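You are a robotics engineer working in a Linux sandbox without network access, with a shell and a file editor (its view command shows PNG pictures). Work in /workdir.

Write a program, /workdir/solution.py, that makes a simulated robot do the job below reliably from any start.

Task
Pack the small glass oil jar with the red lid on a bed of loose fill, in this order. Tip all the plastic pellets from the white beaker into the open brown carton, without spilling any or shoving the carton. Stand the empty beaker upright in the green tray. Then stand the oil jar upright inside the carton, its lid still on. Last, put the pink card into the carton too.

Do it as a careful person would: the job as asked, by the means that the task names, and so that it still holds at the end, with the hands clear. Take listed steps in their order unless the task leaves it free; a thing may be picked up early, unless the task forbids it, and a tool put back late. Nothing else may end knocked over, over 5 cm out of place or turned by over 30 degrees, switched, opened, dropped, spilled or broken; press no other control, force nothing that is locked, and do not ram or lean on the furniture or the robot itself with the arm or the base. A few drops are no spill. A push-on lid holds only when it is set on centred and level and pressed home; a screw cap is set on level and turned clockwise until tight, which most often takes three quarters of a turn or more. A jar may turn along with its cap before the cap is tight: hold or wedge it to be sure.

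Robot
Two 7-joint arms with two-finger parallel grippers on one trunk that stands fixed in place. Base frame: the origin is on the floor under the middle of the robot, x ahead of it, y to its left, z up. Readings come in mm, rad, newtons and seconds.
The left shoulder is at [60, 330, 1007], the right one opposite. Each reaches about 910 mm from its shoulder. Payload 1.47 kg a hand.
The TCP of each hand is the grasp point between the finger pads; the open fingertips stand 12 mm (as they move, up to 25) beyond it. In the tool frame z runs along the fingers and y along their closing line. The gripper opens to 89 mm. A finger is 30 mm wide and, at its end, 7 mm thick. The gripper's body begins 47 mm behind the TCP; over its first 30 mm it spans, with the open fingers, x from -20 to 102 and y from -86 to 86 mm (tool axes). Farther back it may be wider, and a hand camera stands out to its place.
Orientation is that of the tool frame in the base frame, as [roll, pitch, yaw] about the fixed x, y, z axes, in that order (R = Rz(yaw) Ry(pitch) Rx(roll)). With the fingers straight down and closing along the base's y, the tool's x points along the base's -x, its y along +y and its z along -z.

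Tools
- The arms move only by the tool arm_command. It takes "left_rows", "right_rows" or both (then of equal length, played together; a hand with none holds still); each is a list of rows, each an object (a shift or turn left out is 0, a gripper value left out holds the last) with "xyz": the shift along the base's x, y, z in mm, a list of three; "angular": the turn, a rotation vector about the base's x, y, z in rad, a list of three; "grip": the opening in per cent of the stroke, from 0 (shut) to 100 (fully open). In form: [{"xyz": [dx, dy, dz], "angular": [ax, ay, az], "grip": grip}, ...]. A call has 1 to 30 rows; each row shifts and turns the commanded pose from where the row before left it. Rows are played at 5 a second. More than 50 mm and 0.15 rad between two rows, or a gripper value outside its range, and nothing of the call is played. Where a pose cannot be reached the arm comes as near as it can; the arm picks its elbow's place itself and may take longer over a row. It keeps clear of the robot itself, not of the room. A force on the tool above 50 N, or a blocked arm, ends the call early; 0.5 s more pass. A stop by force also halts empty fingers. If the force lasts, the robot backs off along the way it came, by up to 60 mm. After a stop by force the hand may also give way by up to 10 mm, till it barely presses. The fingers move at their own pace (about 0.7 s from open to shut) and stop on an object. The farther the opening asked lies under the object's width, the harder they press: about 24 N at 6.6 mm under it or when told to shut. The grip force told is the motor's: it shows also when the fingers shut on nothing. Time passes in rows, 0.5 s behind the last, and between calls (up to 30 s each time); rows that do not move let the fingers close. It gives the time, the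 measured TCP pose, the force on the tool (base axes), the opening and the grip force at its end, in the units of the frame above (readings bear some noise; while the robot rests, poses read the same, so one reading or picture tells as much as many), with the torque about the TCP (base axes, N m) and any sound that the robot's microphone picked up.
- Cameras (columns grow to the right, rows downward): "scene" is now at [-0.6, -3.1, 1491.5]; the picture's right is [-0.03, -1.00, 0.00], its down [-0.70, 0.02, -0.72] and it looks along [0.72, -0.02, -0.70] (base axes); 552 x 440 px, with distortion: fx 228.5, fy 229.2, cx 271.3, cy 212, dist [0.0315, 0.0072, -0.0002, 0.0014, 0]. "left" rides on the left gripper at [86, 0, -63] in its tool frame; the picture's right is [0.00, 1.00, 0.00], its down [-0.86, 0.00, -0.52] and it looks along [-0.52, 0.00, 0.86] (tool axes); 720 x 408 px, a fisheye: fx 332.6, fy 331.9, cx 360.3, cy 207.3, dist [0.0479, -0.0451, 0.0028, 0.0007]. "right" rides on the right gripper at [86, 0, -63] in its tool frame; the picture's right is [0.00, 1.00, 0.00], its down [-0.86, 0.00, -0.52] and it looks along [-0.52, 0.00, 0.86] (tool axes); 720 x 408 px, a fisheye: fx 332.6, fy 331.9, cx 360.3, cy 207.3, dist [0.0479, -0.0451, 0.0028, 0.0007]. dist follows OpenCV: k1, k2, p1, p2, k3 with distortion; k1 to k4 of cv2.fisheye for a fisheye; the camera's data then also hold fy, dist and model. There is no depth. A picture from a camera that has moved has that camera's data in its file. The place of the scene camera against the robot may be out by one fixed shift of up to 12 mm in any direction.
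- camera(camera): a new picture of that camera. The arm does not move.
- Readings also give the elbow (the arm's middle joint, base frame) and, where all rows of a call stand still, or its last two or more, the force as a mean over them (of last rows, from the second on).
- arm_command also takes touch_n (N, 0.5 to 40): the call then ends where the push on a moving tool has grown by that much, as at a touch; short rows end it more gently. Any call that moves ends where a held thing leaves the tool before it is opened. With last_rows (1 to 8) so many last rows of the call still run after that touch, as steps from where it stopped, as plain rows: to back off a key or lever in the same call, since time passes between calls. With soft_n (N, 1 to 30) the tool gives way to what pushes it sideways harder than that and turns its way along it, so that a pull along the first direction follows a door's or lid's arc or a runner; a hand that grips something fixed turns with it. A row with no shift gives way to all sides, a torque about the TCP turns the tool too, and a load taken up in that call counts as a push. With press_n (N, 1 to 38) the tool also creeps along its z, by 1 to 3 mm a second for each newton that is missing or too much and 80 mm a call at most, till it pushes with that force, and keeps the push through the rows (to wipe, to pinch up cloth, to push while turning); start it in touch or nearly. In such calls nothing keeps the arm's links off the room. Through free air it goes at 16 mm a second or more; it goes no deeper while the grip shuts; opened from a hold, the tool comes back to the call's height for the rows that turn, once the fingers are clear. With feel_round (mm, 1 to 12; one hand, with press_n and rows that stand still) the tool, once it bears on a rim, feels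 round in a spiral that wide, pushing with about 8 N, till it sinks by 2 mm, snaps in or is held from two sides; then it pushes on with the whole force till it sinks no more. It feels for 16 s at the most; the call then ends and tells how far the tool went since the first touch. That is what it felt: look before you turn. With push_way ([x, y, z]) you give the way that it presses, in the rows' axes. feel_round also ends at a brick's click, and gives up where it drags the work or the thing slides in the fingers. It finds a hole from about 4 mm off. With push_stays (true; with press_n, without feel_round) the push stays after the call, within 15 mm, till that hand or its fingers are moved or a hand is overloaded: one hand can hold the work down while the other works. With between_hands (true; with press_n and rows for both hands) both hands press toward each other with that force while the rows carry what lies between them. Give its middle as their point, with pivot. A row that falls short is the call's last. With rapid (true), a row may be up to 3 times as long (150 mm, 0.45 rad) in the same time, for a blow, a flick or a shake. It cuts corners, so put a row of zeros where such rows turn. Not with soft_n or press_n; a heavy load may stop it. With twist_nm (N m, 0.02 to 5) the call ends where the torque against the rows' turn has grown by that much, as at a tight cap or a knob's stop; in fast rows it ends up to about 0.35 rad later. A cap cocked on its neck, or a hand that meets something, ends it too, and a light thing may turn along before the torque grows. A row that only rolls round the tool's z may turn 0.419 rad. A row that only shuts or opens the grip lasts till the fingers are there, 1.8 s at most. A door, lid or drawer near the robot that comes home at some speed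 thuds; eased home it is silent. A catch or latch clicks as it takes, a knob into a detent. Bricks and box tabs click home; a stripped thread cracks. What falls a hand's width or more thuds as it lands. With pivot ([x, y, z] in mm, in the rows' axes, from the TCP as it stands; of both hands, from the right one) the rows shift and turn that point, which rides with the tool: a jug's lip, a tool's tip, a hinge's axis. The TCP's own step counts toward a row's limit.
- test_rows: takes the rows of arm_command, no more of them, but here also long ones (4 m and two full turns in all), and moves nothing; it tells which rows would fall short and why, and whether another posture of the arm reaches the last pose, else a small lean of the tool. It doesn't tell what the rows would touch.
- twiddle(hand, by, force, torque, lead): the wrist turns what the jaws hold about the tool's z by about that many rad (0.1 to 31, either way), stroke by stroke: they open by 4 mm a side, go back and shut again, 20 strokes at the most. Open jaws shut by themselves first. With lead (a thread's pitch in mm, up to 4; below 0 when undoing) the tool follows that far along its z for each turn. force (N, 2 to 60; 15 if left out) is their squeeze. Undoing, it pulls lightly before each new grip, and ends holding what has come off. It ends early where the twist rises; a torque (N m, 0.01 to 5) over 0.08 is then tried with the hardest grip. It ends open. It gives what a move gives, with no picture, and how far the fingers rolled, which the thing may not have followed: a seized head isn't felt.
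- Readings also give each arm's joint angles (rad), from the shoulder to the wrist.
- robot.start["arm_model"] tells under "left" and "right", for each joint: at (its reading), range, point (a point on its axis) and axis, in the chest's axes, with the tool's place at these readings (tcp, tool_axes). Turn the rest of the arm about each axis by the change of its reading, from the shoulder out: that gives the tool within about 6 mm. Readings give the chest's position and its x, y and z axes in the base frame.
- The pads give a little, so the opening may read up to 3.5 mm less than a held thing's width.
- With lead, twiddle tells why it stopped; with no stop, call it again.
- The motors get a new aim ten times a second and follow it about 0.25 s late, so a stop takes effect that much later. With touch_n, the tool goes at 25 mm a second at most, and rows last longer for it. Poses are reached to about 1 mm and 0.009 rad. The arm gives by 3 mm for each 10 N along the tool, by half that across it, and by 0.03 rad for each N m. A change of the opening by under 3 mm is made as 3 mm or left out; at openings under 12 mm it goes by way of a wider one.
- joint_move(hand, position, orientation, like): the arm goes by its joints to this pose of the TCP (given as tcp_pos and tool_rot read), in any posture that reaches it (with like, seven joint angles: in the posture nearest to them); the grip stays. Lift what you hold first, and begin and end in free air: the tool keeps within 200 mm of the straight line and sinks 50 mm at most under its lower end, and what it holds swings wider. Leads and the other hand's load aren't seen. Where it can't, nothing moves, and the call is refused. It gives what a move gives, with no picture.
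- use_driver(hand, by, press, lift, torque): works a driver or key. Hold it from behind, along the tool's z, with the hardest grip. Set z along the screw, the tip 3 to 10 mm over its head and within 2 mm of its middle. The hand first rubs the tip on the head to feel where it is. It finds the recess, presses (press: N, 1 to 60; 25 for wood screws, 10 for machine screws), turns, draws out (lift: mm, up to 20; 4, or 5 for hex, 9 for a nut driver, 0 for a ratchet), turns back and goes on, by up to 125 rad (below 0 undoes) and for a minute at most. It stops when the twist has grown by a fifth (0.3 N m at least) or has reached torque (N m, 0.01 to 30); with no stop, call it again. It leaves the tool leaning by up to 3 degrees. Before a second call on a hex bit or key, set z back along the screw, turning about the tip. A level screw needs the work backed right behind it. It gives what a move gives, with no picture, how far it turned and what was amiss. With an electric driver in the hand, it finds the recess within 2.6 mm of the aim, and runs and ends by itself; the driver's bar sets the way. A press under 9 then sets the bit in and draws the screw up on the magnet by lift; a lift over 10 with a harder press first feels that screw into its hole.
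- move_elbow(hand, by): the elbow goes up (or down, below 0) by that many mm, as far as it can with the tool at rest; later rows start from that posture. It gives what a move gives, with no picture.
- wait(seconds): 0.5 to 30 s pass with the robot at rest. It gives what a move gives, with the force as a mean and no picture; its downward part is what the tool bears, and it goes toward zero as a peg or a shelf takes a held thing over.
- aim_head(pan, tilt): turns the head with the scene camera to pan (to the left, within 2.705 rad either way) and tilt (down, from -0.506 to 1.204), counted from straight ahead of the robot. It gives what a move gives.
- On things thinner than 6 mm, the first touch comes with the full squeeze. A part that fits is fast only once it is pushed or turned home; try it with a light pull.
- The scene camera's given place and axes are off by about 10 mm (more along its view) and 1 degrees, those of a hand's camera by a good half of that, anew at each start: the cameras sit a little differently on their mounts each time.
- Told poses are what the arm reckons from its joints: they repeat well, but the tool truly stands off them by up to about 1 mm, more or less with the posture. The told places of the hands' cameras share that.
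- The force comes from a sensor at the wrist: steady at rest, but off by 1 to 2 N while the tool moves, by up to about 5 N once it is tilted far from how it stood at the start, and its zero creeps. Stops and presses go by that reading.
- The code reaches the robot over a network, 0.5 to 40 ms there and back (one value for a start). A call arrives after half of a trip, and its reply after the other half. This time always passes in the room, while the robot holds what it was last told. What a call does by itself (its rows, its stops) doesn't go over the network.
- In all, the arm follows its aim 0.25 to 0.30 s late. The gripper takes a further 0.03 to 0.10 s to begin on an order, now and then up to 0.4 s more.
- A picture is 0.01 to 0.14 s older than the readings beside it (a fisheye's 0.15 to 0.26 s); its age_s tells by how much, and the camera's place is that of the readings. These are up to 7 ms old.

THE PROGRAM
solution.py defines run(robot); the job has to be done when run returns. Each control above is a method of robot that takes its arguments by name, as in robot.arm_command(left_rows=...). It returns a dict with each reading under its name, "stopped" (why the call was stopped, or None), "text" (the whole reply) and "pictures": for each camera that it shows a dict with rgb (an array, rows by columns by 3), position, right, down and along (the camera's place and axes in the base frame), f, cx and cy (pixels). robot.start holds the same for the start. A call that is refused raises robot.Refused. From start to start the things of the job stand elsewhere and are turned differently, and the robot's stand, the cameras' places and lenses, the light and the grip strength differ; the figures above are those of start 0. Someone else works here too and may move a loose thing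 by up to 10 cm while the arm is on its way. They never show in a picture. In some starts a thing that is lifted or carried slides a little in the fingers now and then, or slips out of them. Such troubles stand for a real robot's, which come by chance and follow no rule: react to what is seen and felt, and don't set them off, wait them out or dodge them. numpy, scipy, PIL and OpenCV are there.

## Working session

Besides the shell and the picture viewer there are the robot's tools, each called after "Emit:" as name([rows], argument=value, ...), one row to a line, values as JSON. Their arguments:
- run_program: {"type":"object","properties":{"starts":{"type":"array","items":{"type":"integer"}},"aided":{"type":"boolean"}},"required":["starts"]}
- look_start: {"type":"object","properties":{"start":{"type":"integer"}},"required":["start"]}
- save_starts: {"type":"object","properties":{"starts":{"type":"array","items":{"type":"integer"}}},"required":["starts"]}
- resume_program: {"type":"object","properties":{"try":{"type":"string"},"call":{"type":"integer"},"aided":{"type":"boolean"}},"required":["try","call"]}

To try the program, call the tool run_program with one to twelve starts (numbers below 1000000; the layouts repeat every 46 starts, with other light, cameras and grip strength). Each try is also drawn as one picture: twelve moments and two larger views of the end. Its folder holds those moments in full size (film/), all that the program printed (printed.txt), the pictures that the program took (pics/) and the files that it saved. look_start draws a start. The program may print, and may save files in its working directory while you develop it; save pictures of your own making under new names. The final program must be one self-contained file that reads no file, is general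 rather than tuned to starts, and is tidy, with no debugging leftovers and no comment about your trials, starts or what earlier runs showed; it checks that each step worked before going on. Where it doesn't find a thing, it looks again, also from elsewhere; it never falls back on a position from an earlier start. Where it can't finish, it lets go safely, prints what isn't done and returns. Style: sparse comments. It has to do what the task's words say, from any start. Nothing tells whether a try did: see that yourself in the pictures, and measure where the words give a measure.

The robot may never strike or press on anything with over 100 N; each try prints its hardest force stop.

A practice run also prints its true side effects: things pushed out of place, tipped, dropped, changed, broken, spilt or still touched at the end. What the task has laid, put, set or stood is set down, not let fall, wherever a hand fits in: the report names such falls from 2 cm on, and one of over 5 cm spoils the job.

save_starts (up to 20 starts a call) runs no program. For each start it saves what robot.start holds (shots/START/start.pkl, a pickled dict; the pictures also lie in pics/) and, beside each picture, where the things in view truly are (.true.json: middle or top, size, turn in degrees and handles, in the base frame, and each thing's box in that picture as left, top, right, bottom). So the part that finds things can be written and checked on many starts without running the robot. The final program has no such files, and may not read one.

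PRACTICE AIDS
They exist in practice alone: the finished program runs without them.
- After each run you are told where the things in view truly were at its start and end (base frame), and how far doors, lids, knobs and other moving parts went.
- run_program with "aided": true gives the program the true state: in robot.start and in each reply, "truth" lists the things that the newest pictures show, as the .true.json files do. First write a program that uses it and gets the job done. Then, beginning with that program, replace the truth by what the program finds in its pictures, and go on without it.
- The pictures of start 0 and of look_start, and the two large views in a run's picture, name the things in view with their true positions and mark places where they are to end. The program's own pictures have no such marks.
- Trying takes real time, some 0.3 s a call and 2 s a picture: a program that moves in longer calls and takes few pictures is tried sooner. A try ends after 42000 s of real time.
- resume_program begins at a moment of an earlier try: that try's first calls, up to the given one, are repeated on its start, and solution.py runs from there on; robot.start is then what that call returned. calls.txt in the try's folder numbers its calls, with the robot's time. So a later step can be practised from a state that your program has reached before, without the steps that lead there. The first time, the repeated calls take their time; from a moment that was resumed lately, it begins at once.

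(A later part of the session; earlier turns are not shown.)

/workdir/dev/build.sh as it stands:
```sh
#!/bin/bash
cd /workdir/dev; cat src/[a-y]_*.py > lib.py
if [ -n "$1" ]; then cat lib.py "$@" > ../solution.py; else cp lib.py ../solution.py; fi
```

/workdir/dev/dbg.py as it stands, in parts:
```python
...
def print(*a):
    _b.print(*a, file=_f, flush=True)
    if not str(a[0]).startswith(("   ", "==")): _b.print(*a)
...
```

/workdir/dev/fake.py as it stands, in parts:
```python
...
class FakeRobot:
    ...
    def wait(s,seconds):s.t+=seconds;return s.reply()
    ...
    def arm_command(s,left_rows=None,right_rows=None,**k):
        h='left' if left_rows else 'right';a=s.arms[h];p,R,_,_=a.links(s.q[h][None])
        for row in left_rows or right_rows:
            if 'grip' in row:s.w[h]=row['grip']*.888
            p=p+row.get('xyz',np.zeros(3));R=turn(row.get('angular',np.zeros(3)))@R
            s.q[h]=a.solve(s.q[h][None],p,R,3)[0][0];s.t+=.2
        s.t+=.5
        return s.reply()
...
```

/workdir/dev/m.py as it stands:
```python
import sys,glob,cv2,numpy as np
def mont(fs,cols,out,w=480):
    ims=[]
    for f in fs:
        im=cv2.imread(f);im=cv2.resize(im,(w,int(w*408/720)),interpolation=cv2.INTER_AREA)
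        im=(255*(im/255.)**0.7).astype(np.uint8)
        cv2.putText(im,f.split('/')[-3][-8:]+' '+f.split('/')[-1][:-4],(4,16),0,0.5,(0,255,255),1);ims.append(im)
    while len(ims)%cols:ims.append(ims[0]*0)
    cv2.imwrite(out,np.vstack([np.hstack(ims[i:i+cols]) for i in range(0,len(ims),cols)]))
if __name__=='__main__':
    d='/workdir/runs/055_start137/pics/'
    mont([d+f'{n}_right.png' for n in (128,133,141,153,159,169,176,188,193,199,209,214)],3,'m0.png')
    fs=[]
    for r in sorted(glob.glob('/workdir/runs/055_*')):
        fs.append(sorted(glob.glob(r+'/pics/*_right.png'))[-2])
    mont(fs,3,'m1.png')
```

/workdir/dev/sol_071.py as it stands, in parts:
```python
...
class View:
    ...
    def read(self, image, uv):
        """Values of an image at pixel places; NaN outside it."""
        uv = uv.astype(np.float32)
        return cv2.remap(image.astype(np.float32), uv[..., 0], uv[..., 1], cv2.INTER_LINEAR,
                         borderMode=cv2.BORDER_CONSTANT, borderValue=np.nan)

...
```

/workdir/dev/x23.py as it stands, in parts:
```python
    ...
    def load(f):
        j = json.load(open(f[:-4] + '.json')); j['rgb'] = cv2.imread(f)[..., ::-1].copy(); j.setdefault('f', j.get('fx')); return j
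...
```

View /tmp/a.png

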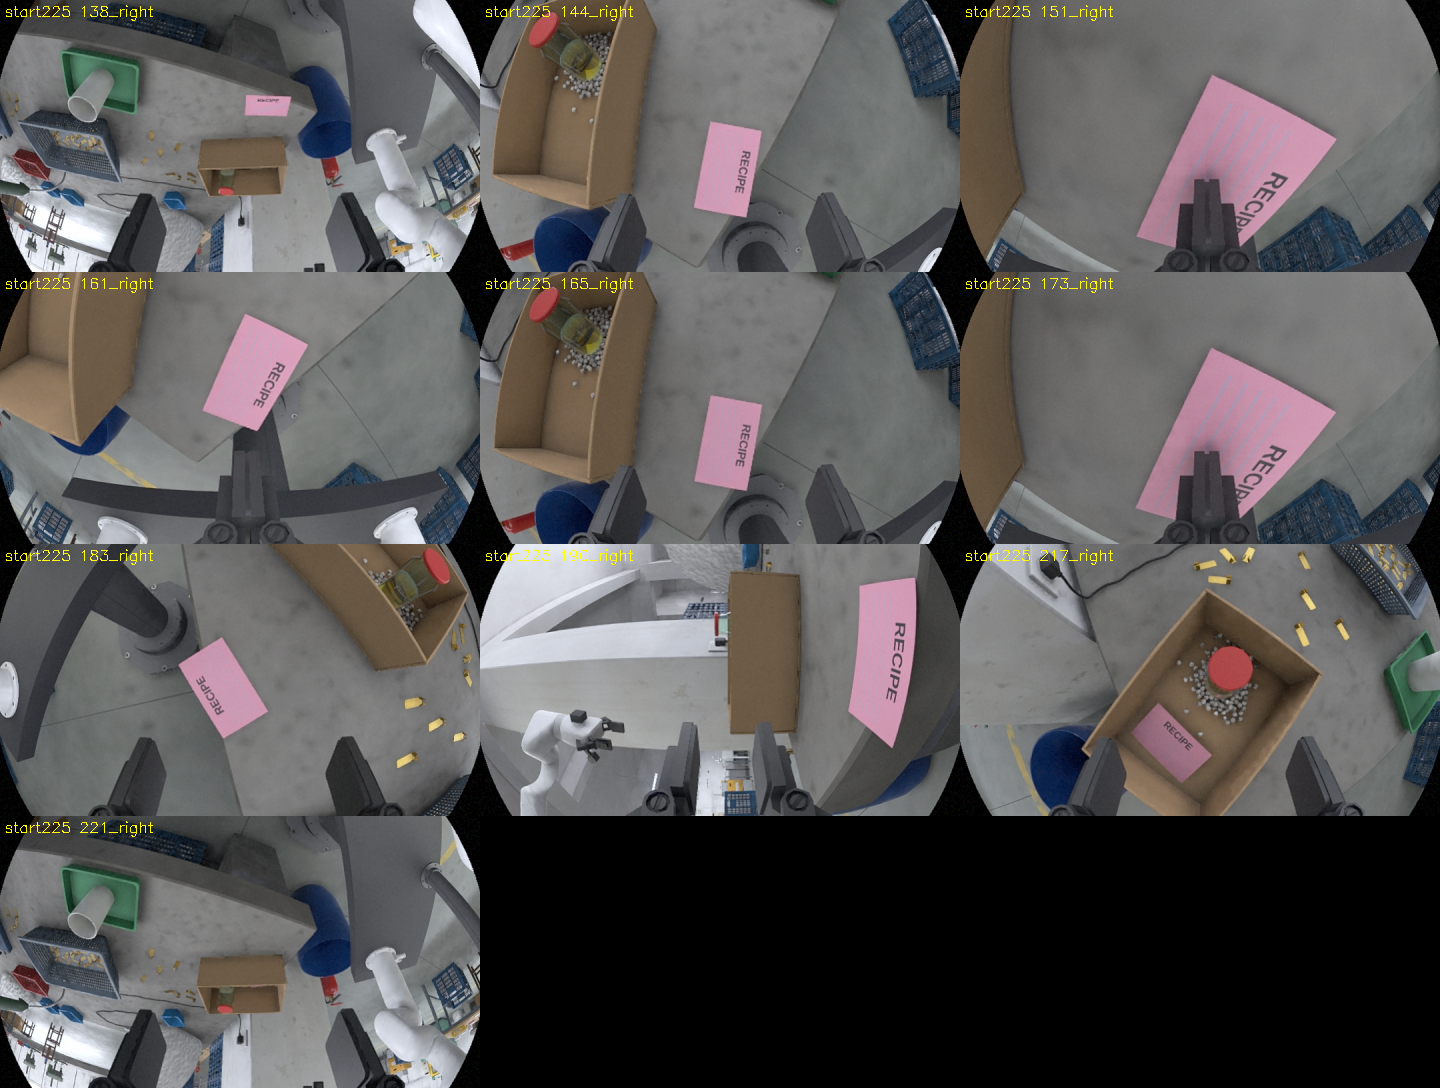

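```bash
cd /workdir/dev; cat > ../solution.py <<'E'
def run(robot):
    def show(tag, r):
        print(tag, r.get("t"), r["right_tcp_pos"], r["right_force"], r["right_ft_torque"], r["right_gripper_width"], r["right_joint angles"], r.get("stopped"))
    show("start", robot.start)
    show("wait", robot.wait(seconds=0.5))
    show("press", robot.arm_command(right_rows=[{"xyz": [0, 0, -2.5 / 3]}] * 3))
    for i in range(3):
        show("slide", robot.arm_command(right_rows=[{"xyz": [1.5, -4.5, 0]}] * 3))
    show("up", robot.arm_command(right_rows=[{"xyz": [0, 0, 10]}] * 5))
E
python - <<'E'
import glob,json
from m import mont
fs=[]
for r in ['071_start217','073_start218','073_start223','073_start224']:
    ps=[f for f in sorted(glob.glob(f'/workdir/runs/{r}/pics/*_right.png')) if int(f.split('/')[-1][:3])>130]
    flat=[f for f in ps if abs(json.load(open(f[:-4]+'.json'))['along'][2])<0.1]
    print(r,[(f.split('/')[-1],json.load(open(f[:-4]+'.json'))['position']) for f in flat])
    fs+=flat[:2]
mont(fs,4,'/tmp/a.png',400)
E
grep -h -A3 "TOUCH" ../runs/06[1679]_*/dbg.txt | grep -B1 -A0 "MOVED.*card" | grep TOUCH | grep ", 74[0-9]\.[0-9]\]" | cut -c1-140 | head
```

```text
071_start217 [('162_right.png', [347.9, -216.8, 851.7]), ('218_right.png', [349.8, -213.5, 851.9])]
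073_start218 [('159_right.png', [480.7, -334.9, 852.2]), ('171_right.png', [479.8, -334.7, 852.5]), ('197_right.png', [513.0, -367.0, 854.2])]
073_start223 [('172_right.png', [517.8, -362.2, 853.6]), ('185_right.png', [518.0, -361.8, 853.5]), ('210_right.png', [489.5, -341.5, 853.5])]
073_start224 [('164_right.png', [468.2, -311.5, 852.1]), ('178_right.png', [468.2, -311.6, 852.0]), ('203_right.png', [492.2, -340.2, 852.9])]
   stop 116 arm_command stopped in row 8 (right hand): TOUCH [([0.0, 0.0, 0.1], [-0.01, 0.01, 0.01], [454.3, 13.8, 746.8])]
   stop 155 arm_command stopped in row 9 (right hand): TOUCH [([-0.3, -0.1, 0.1], [0.01, -0.04, 0.01], [623.9, -187.0, 746.5])]
   stop 98 arm_command stopped in row 8 (right hand): TOUCH [([-0.1, 0.4, 0.8], [-0.06, -0.02, 0.01], [608.6, -175.1, 747.5])]
   stop 149 arm_command stopped in row 8 (right hand): TOUCH [([-0.6, -0.3, 0.4], [0.03, -0.1, 0.0], [601.6, -195.1, 746.6])]
   stop 186 arm_command stopped in row 9 (right hand): TOUCH [([-0.5, -0.7, 0.9], [0.09, -0.09, 0.0], [645.2, -182.1, 746.9])]
   stop 196 arm_command stopped in row 10 (right hand): TOUCH [([-0.1, -0.3, 0.3], [0.05, 0.02, 0.01], [592.8, -57.8, 746.8])]
   stop 154 arm_command stopped in row 8 (right hand): TOUCH [([-0.2, -0.2, 0.1], [0.04, -0.04, 0.0], [602.1, -188.8, 746.9])]
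   stop 192 arm_command stopped in row 8 (right hand): TOUCH [([-0.2, -0.2, 0.6], [0.04, -0.03, 0.01], [644.1, -221.1, 746.5])]
   stop 115 arm_command stopped in row 7 (right hand): TOUCH [([0.2, -0.1, 0.7], [0.0, 0.07, 0.0], [696.7, -75.2, 746.7])]
   stop 130 arm_command stopped in row 8 (right hand): TOUCH [([0.3, -0.1, 0.8], [0.01, 0.05, 0.0], [621.0, -147.2, 746.5])]
```

Emit:
resume_program(try="073_start225", call=125)

```text
start 225: the program ran to its end; ended at 224 s after 6 calls; force stops 0; side effects: none; picture: runs/074_start225/film.png
truly, at the start (base frame, mm): pellet beaker middle [625.0, -167.0, 785.0], turned 65.0 degrees; packing carton middle [576.0, 238.0, 780.0], turned 161.0 degrees; tray middle [805.0, -263.0, 737.0], turned 136.0 degrees; oil jar middle [689.0, 459.0, 782.0], turned 172.0 degrees; lot card middle [418.0, 39.0, 721.0], turned 155.0 degrees
truly, at the end (base frame, mm): pellet beaker middle [809.0, -257.0, 789.0], turned 29.0 degrees; packing carton middle [576.0, 238.0, 780.0], turned 161.0 degrees; tray middle [805.0, -263.0, 737.0], turned 136.0 degrees; oil jar middle [634.0, 224.0, 798.0], turned 90.0 degrees; lot card middle [431.0, 2.0, 721.0], turned 155.0 degrees; lid middle [635.0, 224.0, 865.0], turned 90.0 degrees; brass contact middle [778.0, 99.0, 727.0], turned -142.0 degrees; brass contact middle [827.0, 7.0, 727.0], turned -134.0 degrees; brass contact middle [863.0, 99.0, 727.0], turned -135.0 degrees
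start 217.1 [427.3, 49.0, 746.7] [-0.2, 0.2, 0.4] [-0.01, -0.03, 0.02] 0.0 [-1.723, -0.661, 2.492, 1.974, 0.607, 0.71, 0.396] stopped in row 9 (right hand): the force on the tool changed by as much as was asked; the commanded pose now lies on the row's line, as far along as the tool got
wait 218.1 [427.3, 49.0, 746.8] [0.0, 0.1, 0.1] [-0.02, 0.0, 0.01] 0.0 [-1.723, -0.661, 2.492, 1.974, 0.607, 0.71, 0.394] None
press 219.3 [427.8, 49.2, 746.6] [-0.9, -0.8, 3.8] [-0.03, -0.01, 0.01] 0.0 [-1.724, -0.663, 2.492, 1.972, 0.609, 0.709, 0.394] None
slide 220.5 [431.9, 36.9, 746.5] [-2.4, 0.7, 9.0] [0.05, 0.08, 0.04] 0.0 [-1.735, -0.649, 2.485, 1.998, 0.616, 0.698, 0.361] None
slide 221.6 [436.1, 24.2, 746.5] [-0.6, 1.5, 3.9] [0.04, 0.02, 0.01] 0.0 [-1.744, -0.637, 2.477, 2.023, 0.621, 0.686, 0.332] None
slide 222.8 [440.6, 10.4, 746.9] [-0.4, 1.1, 2.1] [-0.02, 0.02, 0.0] 0.0 [-1.754, -0.627, 2.466, 2.047, 0.627, 0.679, 0.3] None
up 224.4 [439.9, 8.4, 793.8] [-0.1, -0.2, 0.0] [0.02, -0.01, 0.0] 0.0 [-1.693, -0.518, 2.382, 2.058, 0.517, 0.763, 0.372] None
```

```bash
cd /workdir/dev; ./build.sh; cmp ../solution.py sol_071.py && echo "plain build restored"
```

```text
plain build restored
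```

View /tmp/a.png

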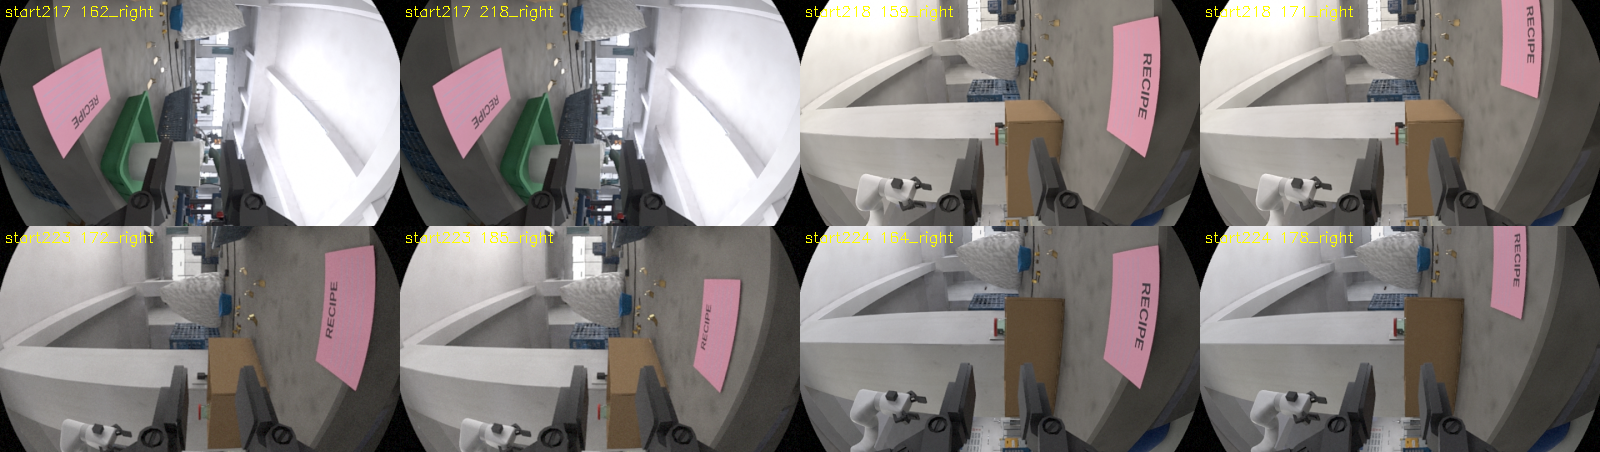

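```bash
cd /workdir; for r in runs/071_* runs/073_*; do cmp -s solution.py $r/solution.py && echo same || echo DIFF $r; done | sort | uniq -c; grep -c "open(\|truth\|dbg\|imwrite\|pickle" solution.py; awk 'length>120' solution.py | wc -l; cat runs/071_*/printed.txt runs/073_*/printed.txt | cut -c1-110 | sort | uniq -c; cd dev; python - <<'E'
import glob
from m import mont
mont([sorted(glob.glob(r+'/pics/*_right.png'))[-2] for r in sorted(glob.glob('/workdir/runs/073_*'))],3,'/tmp/end.png')
E
```

```text
     24 same
0
0
     24 Done.
      1 While putting the card into the carton: stopped in row 3 (right hand): the force on the tool passed its limit 
      4 While putting the card into the carton: the jaws missed the card.
      1 While standing the jar in the carton: stopped in row 9 (left hand): the held thing left the tool; the commande
      1 While standing the jar in the carton: the jar slid in the fingers.
      1 While tipping the pellets into the carton: the beaker slid in the fingers.
```

View /tmp/end.png

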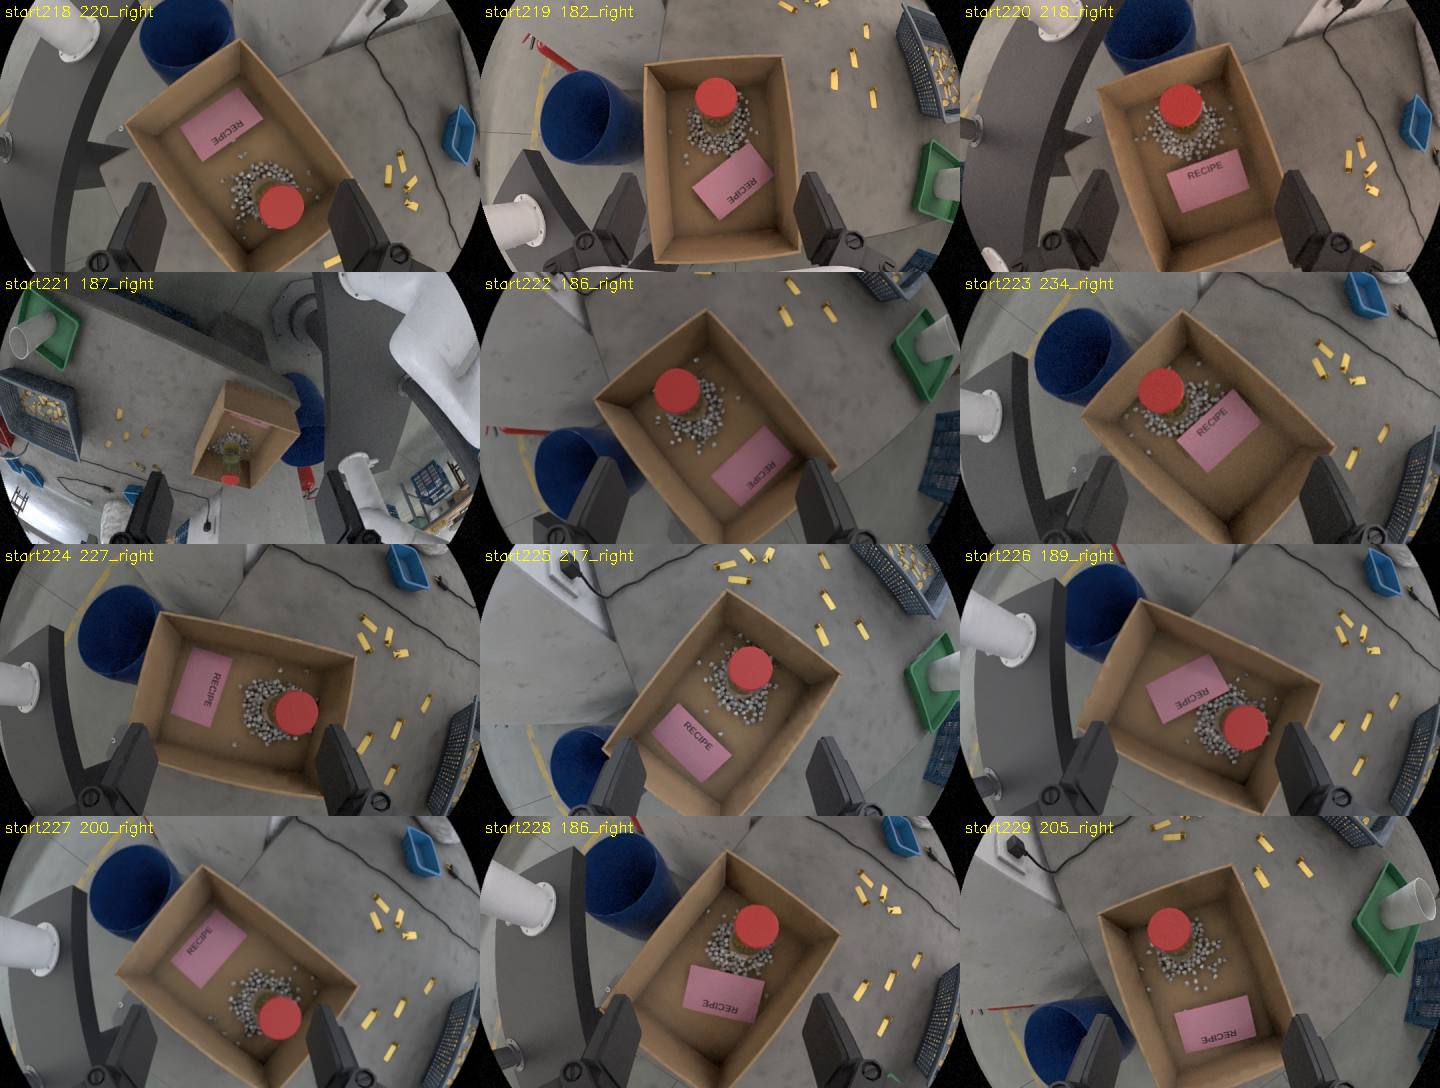

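```bash
cd /workdir && cmp solution.py dev/sol_071.py && echo identical && python3 -c "import ast;ast.parse(open('solution.py').read());print('parses')" && wc -l solution.py && grep -nE "open\(|np\.load|pickle|imread|imwrite|truth" solution.py | head
```

```text
identical
parses
1603 solution.py
```

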